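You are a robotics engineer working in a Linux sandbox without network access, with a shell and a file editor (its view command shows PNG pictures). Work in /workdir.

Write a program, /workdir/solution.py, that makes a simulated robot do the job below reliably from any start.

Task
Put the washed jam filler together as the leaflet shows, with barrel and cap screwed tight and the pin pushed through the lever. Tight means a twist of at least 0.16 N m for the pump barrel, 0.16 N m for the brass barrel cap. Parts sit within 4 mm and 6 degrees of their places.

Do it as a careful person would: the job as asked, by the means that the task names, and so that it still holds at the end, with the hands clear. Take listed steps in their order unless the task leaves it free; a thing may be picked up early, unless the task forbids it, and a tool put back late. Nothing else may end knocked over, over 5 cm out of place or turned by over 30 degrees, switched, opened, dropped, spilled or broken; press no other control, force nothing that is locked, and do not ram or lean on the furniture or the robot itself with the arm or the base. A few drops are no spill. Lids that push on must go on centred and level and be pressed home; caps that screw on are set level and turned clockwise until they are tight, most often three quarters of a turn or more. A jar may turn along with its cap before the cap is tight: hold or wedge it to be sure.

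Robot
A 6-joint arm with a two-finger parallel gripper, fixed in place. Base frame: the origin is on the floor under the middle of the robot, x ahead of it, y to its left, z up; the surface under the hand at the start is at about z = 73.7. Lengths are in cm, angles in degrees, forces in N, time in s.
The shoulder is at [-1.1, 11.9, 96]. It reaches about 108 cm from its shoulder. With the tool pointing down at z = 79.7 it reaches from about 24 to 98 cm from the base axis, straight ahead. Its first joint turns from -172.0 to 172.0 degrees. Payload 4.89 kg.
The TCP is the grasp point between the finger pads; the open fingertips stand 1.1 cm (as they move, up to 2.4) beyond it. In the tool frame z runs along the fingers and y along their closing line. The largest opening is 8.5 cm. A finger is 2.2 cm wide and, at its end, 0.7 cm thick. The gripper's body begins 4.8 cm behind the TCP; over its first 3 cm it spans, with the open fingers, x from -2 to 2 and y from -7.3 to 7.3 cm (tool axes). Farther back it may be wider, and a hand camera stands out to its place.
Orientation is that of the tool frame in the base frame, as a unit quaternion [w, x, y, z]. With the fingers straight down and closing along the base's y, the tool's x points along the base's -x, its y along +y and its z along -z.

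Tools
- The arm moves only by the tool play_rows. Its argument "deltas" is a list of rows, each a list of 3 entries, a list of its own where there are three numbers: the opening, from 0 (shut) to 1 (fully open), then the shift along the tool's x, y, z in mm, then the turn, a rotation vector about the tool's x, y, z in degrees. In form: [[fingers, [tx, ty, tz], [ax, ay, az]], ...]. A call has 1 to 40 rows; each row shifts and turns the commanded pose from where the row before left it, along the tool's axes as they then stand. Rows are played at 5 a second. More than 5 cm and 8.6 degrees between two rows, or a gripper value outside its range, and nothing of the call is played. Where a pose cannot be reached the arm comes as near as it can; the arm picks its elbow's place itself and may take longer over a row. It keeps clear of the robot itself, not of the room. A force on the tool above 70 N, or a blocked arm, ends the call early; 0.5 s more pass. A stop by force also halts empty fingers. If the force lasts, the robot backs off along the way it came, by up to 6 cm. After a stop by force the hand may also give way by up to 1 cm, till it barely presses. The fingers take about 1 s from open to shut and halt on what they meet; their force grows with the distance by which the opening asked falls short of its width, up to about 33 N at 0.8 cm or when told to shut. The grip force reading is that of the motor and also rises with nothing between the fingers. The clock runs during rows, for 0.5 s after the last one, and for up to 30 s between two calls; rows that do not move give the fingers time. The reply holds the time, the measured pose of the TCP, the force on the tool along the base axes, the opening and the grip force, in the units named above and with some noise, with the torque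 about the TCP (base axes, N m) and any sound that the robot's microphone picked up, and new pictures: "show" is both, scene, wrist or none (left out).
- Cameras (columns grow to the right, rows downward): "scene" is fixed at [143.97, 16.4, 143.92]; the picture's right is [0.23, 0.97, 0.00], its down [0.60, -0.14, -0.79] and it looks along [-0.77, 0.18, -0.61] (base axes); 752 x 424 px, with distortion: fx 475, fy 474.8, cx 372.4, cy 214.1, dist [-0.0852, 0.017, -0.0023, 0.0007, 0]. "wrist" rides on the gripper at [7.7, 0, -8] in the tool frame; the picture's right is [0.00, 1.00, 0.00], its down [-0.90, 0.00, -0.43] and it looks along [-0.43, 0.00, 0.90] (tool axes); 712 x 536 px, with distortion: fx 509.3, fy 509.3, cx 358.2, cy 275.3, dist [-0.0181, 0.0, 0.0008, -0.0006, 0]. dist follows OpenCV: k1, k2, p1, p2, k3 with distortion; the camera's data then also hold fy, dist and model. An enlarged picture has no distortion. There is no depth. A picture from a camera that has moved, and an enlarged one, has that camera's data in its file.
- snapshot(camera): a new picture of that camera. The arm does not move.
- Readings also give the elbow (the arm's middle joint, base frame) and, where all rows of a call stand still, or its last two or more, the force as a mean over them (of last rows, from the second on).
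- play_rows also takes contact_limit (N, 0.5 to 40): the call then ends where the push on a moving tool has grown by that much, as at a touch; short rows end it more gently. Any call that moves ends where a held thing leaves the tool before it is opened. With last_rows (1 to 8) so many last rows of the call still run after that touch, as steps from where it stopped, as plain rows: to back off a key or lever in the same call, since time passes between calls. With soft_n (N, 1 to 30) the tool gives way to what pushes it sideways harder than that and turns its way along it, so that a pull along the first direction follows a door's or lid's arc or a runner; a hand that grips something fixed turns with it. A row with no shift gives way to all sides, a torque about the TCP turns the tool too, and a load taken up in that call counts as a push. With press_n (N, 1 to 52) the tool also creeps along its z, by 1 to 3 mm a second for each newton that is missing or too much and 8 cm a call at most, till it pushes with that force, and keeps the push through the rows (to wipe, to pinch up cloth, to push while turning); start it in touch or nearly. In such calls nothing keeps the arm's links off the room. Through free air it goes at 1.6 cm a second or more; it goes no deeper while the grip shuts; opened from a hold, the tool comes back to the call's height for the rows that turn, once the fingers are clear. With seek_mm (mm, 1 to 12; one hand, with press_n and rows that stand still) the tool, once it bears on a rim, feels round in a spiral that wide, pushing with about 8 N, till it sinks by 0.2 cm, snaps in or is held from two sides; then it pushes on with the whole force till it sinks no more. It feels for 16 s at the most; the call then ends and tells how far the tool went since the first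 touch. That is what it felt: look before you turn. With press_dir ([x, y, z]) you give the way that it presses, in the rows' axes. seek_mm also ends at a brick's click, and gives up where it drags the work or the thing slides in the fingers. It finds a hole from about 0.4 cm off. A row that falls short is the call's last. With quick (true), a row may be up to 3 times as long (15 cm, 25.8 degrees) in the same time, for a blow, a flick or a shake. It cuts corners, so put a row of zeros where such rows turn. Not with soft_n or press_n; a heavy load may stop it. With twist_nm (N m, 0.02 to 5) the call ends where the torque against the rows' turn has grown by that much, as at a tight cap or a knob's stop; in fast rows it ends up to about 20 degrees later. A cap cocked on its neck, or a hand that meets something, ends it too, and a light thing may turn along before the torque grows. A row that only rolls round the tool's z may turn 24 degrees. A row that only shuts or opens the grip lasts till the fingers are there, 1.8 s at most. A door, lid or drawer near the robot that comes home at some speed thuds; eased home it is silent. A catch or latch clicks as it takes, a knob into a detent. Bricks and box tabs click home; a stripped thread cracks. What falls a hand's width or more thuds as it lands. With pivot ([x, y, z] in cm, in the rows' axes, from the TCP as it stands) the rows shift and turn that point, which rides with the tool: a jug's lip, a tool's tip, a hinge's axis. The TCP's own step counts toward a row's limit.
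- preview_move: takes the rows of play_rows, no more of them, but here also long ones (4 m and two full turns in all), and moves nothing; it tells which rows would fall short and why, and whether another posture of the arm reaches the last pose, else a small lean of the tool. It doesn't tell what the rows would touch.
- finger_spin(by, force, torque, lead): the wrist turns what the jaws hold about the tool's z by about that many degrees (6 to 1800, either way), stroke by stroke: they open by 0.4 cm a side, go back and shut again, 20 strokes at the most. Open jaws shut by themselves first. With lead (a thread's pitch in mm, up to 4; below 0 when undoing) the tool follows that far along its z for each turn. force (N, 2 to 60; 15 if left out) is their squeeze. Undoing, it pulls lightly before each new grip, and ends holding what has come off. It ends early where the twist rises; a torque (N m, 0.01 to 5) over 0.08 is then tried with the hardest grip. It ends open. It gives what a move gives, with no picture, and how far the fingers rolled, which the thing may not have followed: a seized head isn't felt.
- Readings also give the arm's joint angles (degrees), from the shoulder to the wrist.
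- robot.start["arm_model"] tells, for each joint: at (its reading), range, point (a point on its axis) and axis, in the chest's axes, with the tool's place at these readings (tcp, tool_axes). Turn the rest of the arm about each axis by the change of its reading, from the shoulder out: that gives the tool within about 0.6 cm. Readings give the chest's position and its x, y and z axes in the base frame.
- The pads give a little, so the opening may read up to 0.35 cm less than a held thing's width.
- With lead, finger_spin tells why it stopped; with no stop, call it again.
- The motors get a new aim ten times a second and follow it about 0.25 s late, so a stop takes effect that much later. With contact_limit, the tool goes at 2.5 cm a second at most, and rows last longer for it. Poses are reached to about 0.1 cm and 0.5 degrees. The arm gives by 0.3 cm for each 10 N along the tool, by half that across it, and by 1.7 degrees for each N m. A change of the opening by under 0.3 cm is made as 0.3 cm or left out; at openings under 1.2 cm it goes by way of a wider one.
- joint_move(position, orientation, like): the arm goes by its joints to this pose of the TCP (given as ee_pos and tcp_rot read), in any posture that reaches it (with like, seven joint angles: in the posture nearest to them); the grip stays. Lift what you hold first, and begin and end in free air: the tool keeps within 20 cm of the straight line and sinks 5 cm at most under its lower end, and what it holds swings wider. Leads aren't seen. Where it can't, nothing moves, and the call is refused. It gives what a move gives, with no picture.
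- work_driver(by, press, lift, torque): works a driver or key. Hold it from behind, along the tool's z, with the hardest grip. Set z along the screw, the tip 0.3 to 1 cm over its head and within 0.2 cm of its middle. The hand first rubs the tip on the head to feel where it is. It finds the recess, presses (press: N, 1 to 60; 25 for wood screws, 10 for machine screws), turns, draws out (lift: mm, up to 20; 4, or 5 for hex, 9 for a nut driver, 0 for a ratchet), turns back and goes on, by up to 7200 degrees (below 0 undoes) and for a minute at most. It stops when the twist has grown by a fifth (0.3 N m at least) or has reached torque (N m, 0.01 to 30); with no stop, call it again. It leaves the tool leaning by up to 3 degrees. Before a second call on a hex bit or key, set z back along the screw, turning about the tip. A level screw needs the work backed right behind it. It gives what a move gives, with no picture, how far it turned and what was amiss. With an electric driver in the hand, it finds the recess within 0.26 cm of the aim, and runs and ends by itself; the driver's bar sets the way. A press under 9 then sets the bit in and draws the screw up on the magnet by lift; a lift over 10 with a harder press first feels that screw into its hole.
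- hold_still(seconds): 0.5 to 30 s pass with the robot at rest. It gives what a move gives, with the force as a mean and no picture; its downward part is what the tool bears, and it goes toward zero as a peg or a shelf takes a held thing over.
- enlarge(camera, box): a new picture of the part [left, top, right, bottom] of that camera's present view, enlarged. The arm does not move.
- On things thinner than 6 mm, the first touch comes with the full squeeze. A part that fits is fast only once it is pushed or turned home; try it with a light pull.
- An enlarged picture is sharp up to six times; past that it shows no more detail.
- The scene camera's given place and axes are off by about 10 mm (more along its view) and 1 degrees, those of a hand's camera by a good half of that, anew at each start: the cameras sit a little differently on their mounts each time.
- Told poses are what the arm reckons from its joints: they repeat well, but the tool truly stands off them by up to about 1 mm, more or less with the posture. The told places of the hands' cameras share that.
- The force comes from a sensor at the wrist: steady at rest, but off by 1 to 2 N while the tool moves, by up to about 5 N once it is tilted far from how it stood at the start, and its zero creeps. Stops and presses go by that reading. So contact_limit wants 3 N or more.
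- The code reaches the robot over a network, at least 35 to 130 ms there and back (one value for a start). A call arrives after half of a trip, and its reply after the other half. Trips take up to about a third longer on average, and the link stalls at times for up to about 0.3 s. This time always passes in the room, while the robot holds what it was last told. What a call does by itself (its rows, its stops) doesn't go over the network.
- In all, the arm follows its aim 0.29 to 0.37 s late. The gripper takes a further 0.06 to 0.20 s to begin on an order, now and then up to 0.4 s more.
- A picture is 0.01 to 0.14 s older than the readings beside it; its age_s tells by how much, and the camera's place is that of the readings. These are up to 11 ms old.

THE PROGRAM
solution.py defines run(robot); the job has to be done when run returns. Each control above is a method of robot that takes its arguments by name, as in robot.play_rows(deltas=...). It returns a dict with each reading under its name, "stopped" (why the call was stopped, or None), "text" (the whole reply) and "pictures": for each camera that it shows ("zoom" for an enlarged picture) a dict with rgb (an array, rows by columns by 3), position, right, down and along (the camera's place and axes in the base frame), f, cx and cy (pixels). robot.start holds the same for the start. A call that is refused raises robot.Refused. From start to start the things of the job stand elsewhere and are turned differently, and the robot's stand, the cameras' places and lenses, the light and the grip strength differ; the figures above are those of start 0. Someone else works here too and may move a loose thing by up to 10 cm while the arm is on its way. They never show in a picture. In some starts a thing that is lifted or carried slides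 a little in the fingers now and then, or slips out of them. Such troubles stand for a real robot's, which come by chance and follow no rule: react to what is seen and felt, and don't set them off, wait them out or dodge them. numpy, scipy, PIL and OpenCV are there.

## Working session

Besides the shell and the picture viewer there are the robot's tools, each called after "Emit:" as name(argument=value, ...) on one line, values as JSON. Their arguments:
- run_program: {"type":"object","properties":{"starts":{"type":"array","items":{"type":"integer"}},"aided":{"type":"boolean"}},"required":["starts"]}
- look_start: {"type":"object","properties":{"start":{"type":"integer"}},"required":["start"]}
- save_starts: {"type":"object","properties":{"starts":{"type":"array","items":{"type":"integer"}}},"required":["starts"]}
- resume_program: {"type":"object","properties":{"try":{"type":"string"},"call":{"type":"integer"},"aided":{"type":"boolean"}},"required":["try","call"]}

Start 0 reads:
time_s: 0.0
ee_pos: [41.65, 36.79, 106.7]
tcp_rot: [0.0, 0.0, 1.0, 0.0]
force: [0.0, 0.0, 0.0]
torque: [0.0, 0.0, 0.0]
finger_gap: 8.5
grip_force: 0.1
joint angles: [30.7, 1.4, 0.0, 99.8, 101.1, 90.0, 30.7]
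elbow: [6.5, 1.09, 138.47]
chest position: [-0.01, -0.01, 96.0]
chest axes: [[1.0, 0.0, 0.0], [0.0, 1.0, 0.0], [0.0, 0.0, 1.0]]
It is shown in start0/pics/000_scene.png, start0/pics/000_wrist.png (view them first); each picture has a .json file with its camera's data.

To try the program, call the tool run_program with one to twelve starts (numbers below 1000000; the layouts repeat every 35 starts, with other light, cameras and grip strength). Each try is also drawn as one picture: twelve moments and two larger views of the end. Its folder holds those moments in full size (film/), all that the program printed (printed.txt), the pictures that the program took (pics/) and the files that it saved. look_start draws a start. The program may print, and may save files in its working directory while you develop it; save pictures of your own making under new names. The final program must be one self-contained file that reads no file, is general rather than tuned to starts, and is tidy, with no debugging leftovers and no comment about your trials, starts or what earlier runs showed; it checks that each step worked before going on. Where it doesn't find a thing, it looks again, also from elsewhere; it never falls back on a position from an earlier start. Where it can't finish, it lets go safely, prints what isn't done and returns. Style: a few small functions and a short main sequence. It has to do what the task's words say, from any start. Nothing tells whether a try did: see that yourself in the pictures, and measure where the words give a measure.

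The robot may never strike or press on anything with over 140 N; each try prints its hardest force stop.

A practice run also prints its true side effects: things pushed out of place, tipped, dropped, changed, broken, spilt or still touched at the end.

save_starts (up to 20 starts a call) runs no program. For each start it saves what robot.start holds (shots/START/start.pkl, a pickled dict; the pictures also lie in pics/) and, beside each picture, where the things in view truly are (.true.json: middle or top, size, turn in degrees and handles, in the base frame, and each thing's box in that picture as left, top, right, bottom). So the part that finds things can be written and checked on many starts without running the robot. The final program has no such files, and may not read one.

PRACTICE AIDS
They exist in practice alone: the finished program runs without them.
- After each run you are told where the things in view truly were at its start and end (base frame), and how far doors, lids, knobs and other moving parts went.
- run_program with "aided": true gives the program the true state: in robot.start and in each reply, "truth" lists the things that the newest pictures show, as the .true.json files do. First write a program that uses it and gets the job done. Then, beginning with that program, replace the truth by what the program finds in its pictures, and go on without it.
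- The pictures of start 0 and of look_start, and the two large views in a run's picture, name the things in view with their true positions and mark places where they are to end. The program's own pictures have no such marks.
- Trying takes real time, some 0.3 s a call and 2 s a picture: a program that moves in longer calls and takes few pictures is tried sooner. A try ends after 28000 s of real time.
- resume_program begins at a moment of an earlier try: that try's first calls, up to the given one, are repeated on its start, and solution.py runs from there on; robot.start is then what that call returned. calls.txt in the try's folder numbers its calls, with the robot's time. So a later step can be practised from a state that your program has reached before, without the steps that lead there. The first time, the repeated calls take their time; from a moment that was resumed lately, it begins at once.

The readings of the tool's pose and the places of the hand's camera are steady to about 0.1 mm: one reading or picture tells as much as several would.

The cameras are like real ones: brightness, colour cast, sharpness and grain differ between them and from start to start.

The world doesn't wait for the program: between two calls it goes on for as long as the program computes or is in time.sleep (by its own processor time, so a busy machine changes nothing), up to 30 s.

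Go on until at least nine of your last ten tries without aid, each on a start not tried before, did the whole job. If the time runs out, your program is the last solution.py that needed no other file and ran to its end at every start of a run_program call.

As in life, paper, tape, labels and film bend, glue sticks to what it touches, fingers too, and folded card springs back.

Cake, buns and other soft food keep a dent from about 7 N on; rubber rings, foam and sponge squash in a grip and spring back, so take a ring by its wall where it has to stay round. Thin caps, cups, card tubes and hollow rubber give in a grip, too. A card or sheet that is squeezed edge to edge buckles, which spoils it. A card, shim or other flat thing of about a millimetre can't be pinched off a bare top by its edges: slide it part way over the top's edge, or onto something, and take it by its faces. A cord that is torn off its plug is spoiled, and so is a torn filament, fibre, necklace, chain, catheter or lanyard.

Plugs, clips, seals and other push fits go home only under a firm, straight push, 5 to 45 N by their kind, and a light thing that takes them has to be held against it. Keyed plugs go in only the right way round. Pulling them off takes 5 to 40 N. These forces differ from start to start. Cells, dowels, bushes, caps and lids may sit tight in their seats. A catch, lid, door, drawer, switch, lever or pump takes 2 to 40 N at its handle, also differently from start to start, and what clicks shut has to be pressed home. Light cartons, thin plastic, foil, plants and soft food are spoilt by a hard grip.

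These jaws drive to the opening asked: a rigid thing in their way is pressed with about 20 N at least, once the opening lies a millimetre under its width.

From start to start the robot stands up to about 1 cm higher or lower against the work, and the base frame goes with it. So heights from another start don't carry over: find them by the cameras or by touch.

```bash
cd /workdir; ls -laR . | head -50; cat start0/pics/*.json; nproc; free -g; python3 -c "import cv2, scipy, numpy; print(cv2.__version__, scipy.__version__, numpy.__version__)"
```

```text
.:
total 16
drwxr-xr-x  4 agent agent 4096 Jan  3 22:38 .
drwxr-xr-x 22 root  root  4096 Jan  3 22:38 ..
drwxr-xr-x  2 agent agent 4096 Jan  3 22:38 pics
drwxr-xr-x  3 agent agent 4096 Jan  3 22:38 start0

./pics:
total 8
drwxr-xr-x 2 agent agent 4096 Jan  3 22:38 .
drwxr-xr-x 4 agent agent 4096 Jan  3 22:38 ..

./start0:
total 12
drwxr-xr-x 3 agent agent 4096 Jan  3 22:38 .
drwxr-xr-x 4 agent agent 4096 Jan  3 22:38 ..
drwxr-xr-x 2 agent agent 4096 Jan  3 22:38 pics

./start0/pics:
total 1072
drwxr-xr-x 2 agent agent   4096 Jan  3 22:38 .
drwxr-xr-x 3 agent agent   4096 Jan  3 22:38 ..
-rw-r--r-- 1 agent agent    273 Jan  1  1970 000_scene.json
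-rw-r--r-- 1 agent agent 557818 Jan  1  1970 000_scene.png
-rw-r--r-- 1 agent agent    268 Jan  1  1970 000_wrist.json
-rw-r--r-- 1 agent agent 519207 Jan  1  1970 000_wrist.png
{"position": [143.97, 16.4, 143.92], "right": [0.2338, 0.9723, 0.0], "down": [0.5975, -0.1437, -0.7889], "along": [-0.7671, 0.1845, -0.6145], "f": 475.0, "cx": 372.4, "cy": 214.1, "fy": 474.8, "dist": [-0.0852, 0.017, -0.0023, 0.0007, 0], "model": "radial", "age_s": 0.114}{"position": [34.01, 36.78, 114.65], "right": [-0.0003, 1.0, -0.0001], "down": [0.903, 0.0003, 0.4297], "along": [0.4297, 0.0001, -0.903], "f": 509.3, "cx": 358.2, "cy": 275.3, "fy": 509.3, "dist": [-0.0181, 0.0, 0.0008, -0.0006, 0], "model": "radial", "age_s": 0.041}2
               total        used        free      shared  buff/cache   available
Mem:               3           0           3           0           0           3
Swap:              0           0           0
4.12.0 1.16.1 2.3.5
```

View /workdir/start0/pics/000_scene.png

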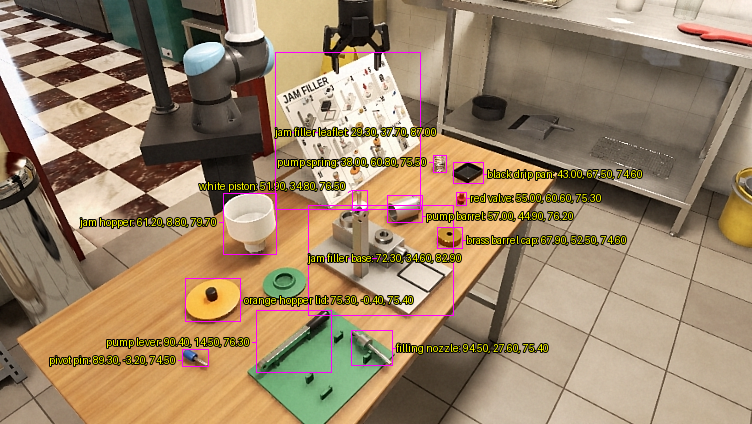

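View /workdir/start0/pics/000_wrist.png

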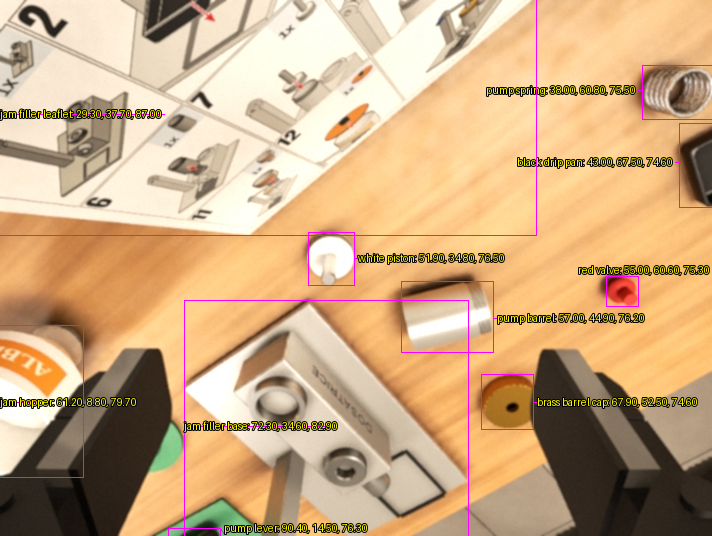

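```bash
cd /workdir; cat > solution.py <<'E'
import numpy as np, pickle
from PIL import Image
def run(robot):
    s=robot.start
    print({k:v for k,v in s.items() if k!='pictures'})
    for i,b in enumerate([[270,45,430,215],[275,70,355,140],[335,50,415,120],[290,120,370,205],[345,100,425,180],[300,195,460,320],[240,300,400,424],[170,185,320,330],[380,145,490,255],[170,335,225,380]]):
        r=robot.enlarge(camera='scene',box=b)
        print(r['text'])
        print({k:v for k,v in r['pictures']['zoom'].items() if k!='rgb'}, r['pictures']['zoom']['rgb'].shape)
E
```

```text
(no output)
```

Emit:
run_program(starts=[0], aided=true)

```text
start 0: the program ran to its end; ended at 1 s after 10 calls; force stops 0; side effects: none; picture: runs/001_start0/film.png
truly, at the start (base frame, cm): jam filler base middle [72.3, 34.6, 82.9], turned 127.0 degrees; black drip pan middle [43.0, 67.5, 74.6], turned -149.0 degrees; filling nozzle middle [94.5, 27.6, 75.4], turned 121.0 degrees; red valve middle [55.0, 60.6, 75.3], turned -129.0 degrees; pump spring middle [38.0, 60.8, 75.5], turned -99.0 degrees; white piston middle [51.9, 34.8, 76.5], turned 46.0 degrees; pump lever middle [90.4, 14.5, 76.3], turned 125.0 degrees; pivot pin middle [89.3, -3.2, 74.5], turned -43.0 degrees; jam hopper middle [61.2, 8.8, 79.7], turned -87.0 degrees; orange hopper lid middle [75.3, -0.4, 75.4], turned 137.0 degrees; pump barrel middle [57.0, 44.9, 76.2], turned 106.0 degrees; brass barrel cap middle [67.9, 52.5, 74.6], turned -33.0 degrees; jam filler leaflet middle [29.3, 37.7, 87.0], turned 130.0 degrees
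truly, at the end (base frame, cm): jam filler base middle [72.3, 34.6, 82.9], turned 127.0 degrees; black drip pan middle [43.0, 67.5, 74.6], turned -149.0 degrees; filling nozzle middle [94.5, 27.6, 75.4], turned 121.0 degrees; red valve middle [55.0, 60.6, 75.3], turned -129.0 degrees; pump spring middle [38.0, 60.8, 75.5], turned -99.0 degrees; white piston middle [51.9, 34.8, 76.5], turned 46.0 degrees; pump lever middle [90.4, 14.5, 76.3], turned 125.0 degrees; pivot pin middle [89.3, -3.2, 74.5], turned -43.0 degrees; jam hopper middle [61.2, 8.8, 79.7], turned -87.0 degrees; orange hopper lid middle [75.3, -0.4, 75.4], turned 137.0 degrees; pump barrel middle [57.0, 44.9, 76.2], turned 106.0 degrees; brass barrel cap middle [67.9, 52.5, 74.6], turned -33.0 degrees; jam filler leaflet middle [29.3, 37.7, 87.0], turned 130.0 degrees
   ]), 'down': array([ 0.5975, -0.1437, -0.7889]), 'along': array([-0.7671,  0.1845, -0.6145]), 'f': 2803.3, 'cx': 718.0, 'cy': 858.5, 'age_s': 0.09} (421, 752, 3)
5.91 times; it has an f, cx and cy of its own
{'position': array([143.97,  16.4 , 143.92]), 'right': array([0.2338, 0.9723, 0.    ]), 'down': array([ 0.5975, -0.1437, -0.7889]), 'along': array([-0.7671,  0.1845, -0.6145]), 'f': 2806.6, 'cx': 360.6, 'cy': 977.9, 'age_s': 0.073} (421, 752, 3)
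4.92 times; it has an f, cx and cy of its own
{'position': array([143.97,  16.4 , 143.92]), 'right': array([0.2338, 0.9723, 0.    ]), 'down': array([ 0.5975, -0.1437, -0.7889]), 'along': array([-0.7671,  0.1845, -0.6145]), 'f': 2338.4, 'cx': 585.8, 'cy': 465.2, 'age_s': 0.067} (421, 752, 3)
5.22 times; it has an f, cx and cy of its own
{'position': array([143.97,  16.4 , 143.92]), 'right': array([0.2338, 0.9723, 0.    ]), 'down': array([ 0.5975, -0.1437, -0.7889]), 'along': array([-0.7671,  0.1845, -0.6145]), 'f': 2481.4, 'cx': 310.0, 'cy': 598.8, 'age_s': 0.127} (421, 752, 3)
3.34 times; it has an f, cx and cy of its own
{'position': array([143.97,  16.4 , 143.92]), 'right': array([0.2338, 0.9723, 0.    ]), 'down': array([ 0.5975, -0.1437, -0.7889]), 'along': array([-0.7671,  0.1845, -0.6145]), 'f': 1586.2, 'cx': 350.4, 'cy': 63.6, 'age_s': 0.11} (421, 752, 3)
3.25 times; it has an f, cx and cy of its own
{'position': array([143.97,  16.4 , 143.92]), 'right': array([0.2338, 0.9723, 0.    ]), 'down': array([ 0.5975, -0.1437, -0.7889]), 'along': array([-0.7671,  0.1845, -0.6145]), 'f': 1542.8, 'cx': 551.2, 'cy': -280.4, 'age_s': 0.103} (421, 752, 3)
2.84 times; it has an f, cx and cy of its own
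{'position': array([143.97,  16.4 , 143.92]), 'right': array([0.2338, 0.9723, 0.    ]), 'down': array([ 0.5975, -0.1437, -0.7889]), 'along': array([-0.7671,  0.1845, -0.6145]), 'f': 1347.7, 'cx': 744.1, 'cy': 83.2, 'age_s': 0.096} (421, 752, 3)
3.80 times; it has an f, cx and cy of its own
{'position': array([143.97,  16.4 , 143.92]), 'right': array([0.2338, 0.9723, 0.    ]), 'down': array([ 0.5975, -0.1437, -0.7889]), 'along': array([-0.7671,  0.1845, -0.6145]), 'f': 1805.4, 'cx': 136.7, 'cy': 263.9, 'age_s': 0.08} (421, 752, 3)
8.76 times; it has an f, cx and cy of its own
{'position': array([143.97,  16.4 , 143.92]), 'right': array([0.2338, 0.9723, 0.    ]), 'down': array([ 0.5975, -0.1437, -0.7889]), 'along': array([-0.7671,  0.1845, -0.6145]), 'f': 4159.5, 'cx': 1943.4, 'cy': -1077.4, 'age_s': 0.083} (421, 752, 3)
```

Emit:
save_starts(starts=[0,1,2,3,4,5,6,7,8,9,10,11,12,13,14,15,16,17,18,19])

```text
shots/0: start.pkl, pics/000_scene.true.json, pics/000_wrist.true.json
shots/1: start.pkl, pics/000_scene.true.json, pics/000_wrist.true.json
shots/2: start.pkl, pics/000_scene.true.json, pics/000_wrist.true.json
shots/3: start.pkl, pics/000_scene.true.json, pics/000_wrist.true.json
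shots/4: start.pkl, pics/000_scene.true.json, pics/000_wrist.true.json
shots/5: start.pkl, pics/000_scene.true.json, pics/000_wrist.true.json
shots/6: start.pkl, pics/000_scene.true.json, pics/000_wrist.true.json
shots/7: start.pkl, pics/000_scene.true.json, pics/000_wrist.true.json
shots/8: start.pkl, pics/000_scene.true.json, pics/000_wrist.true.json
shots/9: start.pkl, pics/000_scene.true.json, pics/000_wrist.true.json
shots/10: start.pkl, pics/000_scene.true.json, pics/000_wrist.true.json
shots/11: start.pkl, pics/000_scene.true.json, pics/000_wrist.true.json
shots/12: start.pkl, pics/000_scene.true.json, pics/000_wrist.true.json
shots/13: start.pkl, pics/000_scene.true.json, pics/000_wrist.true.json
shots/14: start.pkl, pics/000_scene.true.json, pics/000_wrist.true.json
shots/15: start.pkl, pics/000_scene.true.json, pics/000_wrist.true.json
shots/16: start.pkl, pics/000_scene.true.json, pics/000_wrist.true.json
shots/17: start.pkl, pics/000_scene.true.json, pics/000_wrist.true.json
shots/18: start.pkl, pics/000_scene.true.json, pics/000_wrist.true.json
shots/19: start.pkl, pics/000_scene.true.json, pics/000_wrist.true.json
```

```bash
cd /workdir; ls -R runs/001_start0 shots/0; head -c 9000 runs/001_start0/printed.txt; echo; cat shots/0/pics/000_scene.true.json
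```

```text
runs/001_start0:
calls.txt
film
film.png
pics
printed.txt
solution.py

runs/001_start0/film:
00_0s.png
01_0s.png
02_0s.png
03_0s.png
04_0s.png
05_0s.png
06_1s.png
07_1s.png
08_1s.png
09_1s.png
10_1s.png
11_1s.png

runs/001_start0/pics:
000_scene.json
000_scene.png
000_wrist.json
000_wrist.png
001_zoom.json
001_zoom.png
002_zoom.json
002_zoom.png
003_zoom.json
003_zoom.png
004_zoom.json
004_zoom.png
005_zoom.json
005_zoom.png
006_zoom.json
006_zoom.png
007_zoom.json
007_zoom.png
008_zoom.json
008_zoom.png
009_zoom.json
009_zoom.png
010_zoom.json
010_zoom.png

shots/0:
pics
start.pkl

shots/0/pics:
000_scene.json
000_scene.png
000_scene.true.json
000_wrist.json
000_wrist.png
000_wrist.true.json
{'stopped': None, 'text': 'time_s: 0.0\nee_pos: [41.65, 36.79, 106.7]\ntcp_rot: [0.0, 0.0, 1.0, 0.0]\nforce: [0.0, 0.0, 0.0]\ntorque: [0.0, 0.0, 0.0]\nfinger_gap: 8.5\ngrip_force: 0.1\njoint angles: [30.7, 1.4, 0.0, 99.8, 101.1, 90.0, 30.7]\nelbow: [6.5, 1.09, 138.47]\nchest position: [-0.01, -0.01, 96.0]\nchest axes: [[1.0, 0.0, 0.0], [0.0, 1.0, 0.0], [0.0, 0.0, 1.0]]', 'time_s': 0.0, 'ee_pos': [41.65, 36.79, 106.7], 'tcp_rot': [0.0, 0.0, 1.0, 0.0], 'force': [0.0, 0.0, 0.0], 'torque': [0.0, 0.0, 0.0], 'finger_gap': 8.5, 'grip_force': 0.1, 'joint angles': [30.7, 1.4, 0.0, 99.8, 101.1, 90.0, 30.7], 'elbow': [6.5, 1.09, 138.47], 'chest position': [-0.01, -0.01, 96.0], 'chest axes': [[1.0, 0.0, 0.0], [0.0, 1.0, 0.0], [0.0, 0.0, 1.0]], 'truth': [{'name': 'jam filler base', 'centre': [72.3, 34.6, 82.9], 'size': [16.0, 27.7, 18.3], 'yaw': 127.0, 'tilt': 0, 'foot_top_z': [73.7, 92.0]}, {'name': 'black drip pan', 'centre': [43.0, 67.5, 74.6], 'size': [5.6, 7.2, 1.8], 'yaw': -149.0, 'tilt': 0, 'foot_top_z': [73.7, 75.5]}, {'name': 'filling nozzle', 'centre': [94.5, 27.6, 75.4],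 'size': [2.3, 9.6, 2.3], 'yaw': 121.0, 'tilt': 11, 'foot_top_z': [74.1, 76.8]}, {'name': 'red valve', 'centre': [55.0, 60.6, 75.3], 'size': [2.4, 2.4, 3.2], 'yaw': -129.0, 'tilt': 0, 'foot_top_z': [73.7, 76.9]}, {'name': 'pump spring', 'centre': [38.0, 60.8, 75.5], 'size': [3.7, 3.7, 3.6], 'yaw': -99.0, 'tilt': 0, 'foot_top_z': [73.7, 77.3]}, {'name': 'white piston', 'centre': [51.9, 34.8, 76.5], 'size': [3.9, 3.9, 5.7], 'yaw': 46.0, 'tilt': 0, 'foot_top_z': [73.7, 79.4]}, {'name': 'pump lever', 'centre': [90.4, 14.5, 76.3], 'size': [16.4, 2.1, 2.1], 'yaw': 125.0, 'tilt': 0, 'foot_top_z': [75.3, 77.4]}, {'name': 'pivot pin', 'centre': [89.3, -3.2, 74.5], 'size': [1.6, 5.4, 1.6], 'yaw': -43.0, 'tilt': 11, 'foot_top_z': [73.6, 75.4]}, {'name': 'jam hopper', 'centre': [61.2, 8.8, 79.7], 'size': [10.4, 10.4, 12.0], 'yaw': -87.0, 'tilt': 0, 'foot_top_z': [73.7, 85.7]}, {'name': 'orange hopper lid', 'centre': [75.3, -0.4, 75.4], 'size': [10.8, 10.8, 3.3], 'yaw': 137.0, 'tilt': 0, 'foot_top_z': [73.7, 77.0]}, {'name': 'pump barrel', 'centre': [57.0, 44.9, 76.2], 'size': [4.9, 4.9, 7.0], 'yaw': 106.0, 'tilt': 90, 'foot_top_z': [73.7, 78.6]}, {'name': 'brass barrel cap', 'centre': [67.9, 52.5, 74.6], 'size': [5.6, 5.6, 1.7], 'yaw': -33.0, 'tilt': 0, 'foot_top_z': [73.7, 75.4]}, {'name': 'jam filler leaflet', 'centre': [29.3, 37.7, 87.0], 'size': [42.0, 19.3, 26.5], 'yaw': 130.0, 'tilt': 0, 'foot_top_z': [73.7, 100.2]}], 'arm_model': {'at': [30.73, 1.36, 0.0, 99.78, 101.09, 89.99, 30.75], 'range': [[-170.0, 170.0], [-95.0, 112.0], [0.0, 0.0], [2.0, 164.0], [-66.0, 273.0], [-170.0, 170.0], [-175.0, 175.0]], 'point': [[6.0, 0.0, 0.0], [-1.05, 11.86, 0.0], [-1.05, 11.86, 0.0], [6.51, 1.12, 42.49], [39.57, 20.77, 34.92], [33.08, 31.68, 34.92], [41.67, 36.79, 24.91]], 'axis': [[0.0, 0.0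, 1.0], [-0.5109, 0.8596, 0.0], [0.0, 0.0, 0.0], [-0.5109, 0.8596, 0.0], [0.5109, -0.8596, 0.0], [-0.8596, -0.5109, 0.0008], [-0.0008, -0.0002, -1.0]], 'slides': [False, False, False, False, False, False, False], 'tcp': [41.66, 36.79, 10.7], 'tool_axes': [[-1.0, 0.0003, 0.0008], [0.0003, 1.0, -0.0002], [-0.0008, -0.0002, -1.0]]}}
2.44 times; it has an f, cx and cy of its own
{'position': array([143.97,  16.4 , 143.92]), 'right': array([0.2338, 0.9723, 0.    ]), 'down': array([ 0.5975, -0.1437, -0.7889]), 'along': array([-0.7671,  0.1845, -0.6145]), 'f': 1160.4, 'cx': 431.7, 'cy': 418.2, 'age_s': 0.097} (421, 752, 3)
5.90 times; it has an f, cx and cy of its own
{'position': array([143.97,  16.4 , 143.92]), 'right': array([0.2338, 0.9723, 0.    ]), 'down': array([ 0.5975, -0.1437, -0.7889]), 'along': array([-0.7671,  0.1845, -0.6145]), 'f': 2803.3, 'cx': 718.0, 'cy': 858.5, 'age_s': 0.09} (421, 752, 3)
5.91 times; it has an f, cx and cy of its own
{'position': array([143.97,  16.4 , 143.92]), 'right': array([0.2338, 0.9723, 0.    ]), 'down': array([ 0.5975, -0.1437, -0.7889]), 'along': array([-0.7671,  0.1845, -0.6145]), 'f': 2806.6, 'cx': 360.6, 'cy': 977.9, 'age_s': 0.073} (421, 752, 3)
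4.92 times; it has an f, cx and cy of its own
{'position': array([143.97,  16.4 , 143.92]), 'right': array([0.2338, 0.9723, 0.    ]), 'down': array([ 0.5975, -0.1437, -0.7889]), 'along': array([-0.7671,  0.1845, -0.6145]), 'f': 2338.4, 'cx': 585.8, 'cy': 465.2, 'age_s': 0.067} (421, 752, 3)
5.22 times; it has an f, cx and cy of its own
{'position': array([143.97,  16.4 , 143.92]), 'right': array([0.2338, 0.9723, 0.    ]), 'down': array([ 0.5975, -0.1437, -0.7889]), 'along': array([-0.7671,  0.1845, -0.6145]), 'f': 2481.4, 'cx': 310.0, 'cy': 598.8, 'age_s': 0.127} (421, 752, 3)
3.34 times; it has an f, cx and cy of its own
{'position': array([143.97,  16.4 , 143.92]), 'right': array([0.2338, 0.9723, 0.    ]), 'down': array([ 0.5975, -0.1437, -0.7889]), 'along': array([-0.7671,  0.1845, -0.6145]), 'f': 1586.2, 'cx': 350.4, 'cy': 63.6, 'age_s': 0.11} (421, 752, 3)
3.25 times; it has an f, cx and cy of its own
{'position': array([143.97,  16.4 , 143.92]), 'right': array([0.2338, 0.9723, 0.    ]), 'down': array([ 0.5975, -0.1437, -0.7889]), 'along': array([-0.7671,  0.1845, -0.6145]), 'f': 1542.8, 'cx': 551.2, 'cy': -280.4, 'age_s': 0.103} (421, 752, 3)
2.84 times; it has an f, cx and cy of its own
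{'position': array([143.97,  16.4 , 143.92]), 'right': array([0.2338, 0.9723, 0.    ]), 'down': array([ 0.5975, -0.1437, -0.7889]), 'along': array([-0.7671,  0.1845, -0.6145]), 'f': 1347.7, 'cx': 744.1, 'cy': 83.2, 'age_s': 0.096} (421, 752, 3)
3.80 times; it has an f, cx and cy of its own
{'position': array([143.97,  16.4 , 143.92]), 'right': array([0.2338, 0.9723, 0.    ]), 'down': array([ 0.5975, -0.1437, -0.7889]), 'along': array([-0.7671,  0.1845, -0.6145]), 'f': 1805.4, 'cx': 136.7, 'cy': 263.9, 'age_s': 0.08} (421, 752, 3)
8.76 times; it has an f, cx and cy of its own
{'position': array([143.97,  16.4 , 143.92]), 'right': array([0.2338, 0.9723, 0.    ]), 'down': array([ 0.5975, -0.1437, -0.7889]), 'along': array([-0.7671,  0.1845, -0.6145]), 'f': 4159.5, 'cx': 1943.4, 'cy': -1077.4, 'age_s': 0.083} (421, 752, 3)

{"time_s": 0.0, "things": [{"name": "jam filler base", "centre": [72.3, 34.6, 82.9], "size": [16.0, 27.7, 18.3], "yaw": 127.0, "tilt": 0, "foot_top_z": [73.7, 92.0], "box": [308, 205, 453, 315]}, {"name": "black drip pan", "centre": [43.0, 67.5, 74.6], "size": [5.6, 7.2, 1.8], "yaw": -149.0, "tilt": 0, "foot_top_z": [73.7, 75.5], "box": [453, 162, 483, 183]}, {"name": "filling nozzle", "centre": [94.5, 27.6, 75.4], "size": [2.3, 9.6, 2.3], "yaw": 121.0, "tilt": 11, "foot_top_z": [74.1, 76.8], "box": [351, 330, 392, 365]}, {"name": "red valve", "centre": [55.0, 60.6, 75.3], "size": [2.4, 2.4, 3.2], "yaw": -129.0, "tilt": 0, "foot_top_z": [73.7, 76.9], "box": [456, 192, 466, 205]}, {"name": "pump spring", "centre": [38.0, 60.8, 75.5], "size": [3.7, 3.7, 3.6], "yaw": -99.0, "tilt": 0, "foot_top_z": [73.7, 77.3], "box": [433, 155, 446, 172]}, {"name": "white piston", "centre": [51.9, 34.8, 76.5], "size": [3.9, 3.9, 5.7], "yaw": 46.0, "tilt": 0, "foot_top_z":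 [73.7, 79.4], "box": [352, 190, 367, 210]}, {"name": "pump lever", "centre": [90.4, 14.5, 76.3], "size": [16.4, 2.1, 2.1], "yaw": 125.0, "tilt": 0, "foot_top_z": [75.3, 77.4], "box": [256, 310, 331, 372]}, {"name": "pivot pin", "centre": [89.3, -3.2, 74.5], "size": [1.6, 5.4, 1.6], "yaw": -43.0, "tilt": 11, "foot_top_z": [73.6, 75.4], "box": [182, 349, 208, 366]}, {"name": "jam hopper", "centre": [61.2, 8.8, 79.7], "size": [10.4, 10.4, 12.0], "yaw": -87.0, "tilt": 0, "foot_top_z": [73.7, 85.7], "box": [223, 193, 276, 254]}, {"name": "orange hopper lid", "centre": [75.3, -0.4, 75.4], "size": [10.8, 10.8, 3.3], "yaw": 137.0, "tilt": 0, "foot_top_z": [73.7, 77.0], "box": [185, 278, 240, 321]}, {"name": "pump barrel", "centre": [57.0, 44.9, 76.2], "size": [4.9, 4.9, 7.0], "yaw": 106.0, "tilt": 90, "foot_top_z": [73.7, 78.6], "box": [387, 195, 422, 222]}, {"name": "brass barrel cap", "centre": [67.9, 52.5, 74.6], "size": [5.6, 5.6, 1.7], "yaw": -33.0, "tilt": 0, "foot_top_z": [73.7, 75.4], "box": [437, 227, 462, 248]}, {"name": "jam filler leaflet", "centre": [29.3, 37.7, 87.0], "size": [42.0, 19.3, 26.5], "yaw": 130.0, "tilt": 0, "foot_top_z": [73.7, 100.2], "box": [275, 52, 420, 209]}]}
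```

```bash
cd /workdir; mkdir -p v; cat > mont.py <<'E'
import sys
from PIL import Image, ImageDraw
def mont(out, files, cols, scale=1.0):
    ims=[Image.open(f).convert('RGB') for f in files]
    w=int(max(i.width for i in ims)*scale); h=int(max(i.height for i in ims)*scale)
    rows=(len(ims)+cols-1)//cols
    M=Image.new('RGB',(w*cols,h*rows))
    for k,(i,f) in enumerate(zip(ims,files)):
        i=i.resize((int(i.width*scale),int(i.height*scale)),Image.LANCZOS)
        d=ImageDraw.Draw(i); t=f.replace('runs/','').replace('pics/','').replace('.png','')
        d.rectangle([0,0,6*len(t)+4,12],fill='black'); d.text((2,0),t,fill='yellow')
        M.paste(i,(k%cols*w,k//cols*h))
    M.save(out)
if __name__=='__main__':
    mont(sys.argv[1],sys.argv[4:],int(sys.argv[2]),float(sys.argv[3]))
E
python3 mont.py v/a.png 2 1 runs/001_start0/pics/00[2-5]_zoom.png;python3 mont.py v/b.png 2 1 runs/001_start0/pics/00[16-9]_zoom.png runs/001_start0/pics/010_zoom.png; python3 mont.py v/c.png 3 0.85 shots/{1,2,3,4,5,6,7,8,9,10,11,12}/pics/000_scene.png
```

```text
(no output)
```

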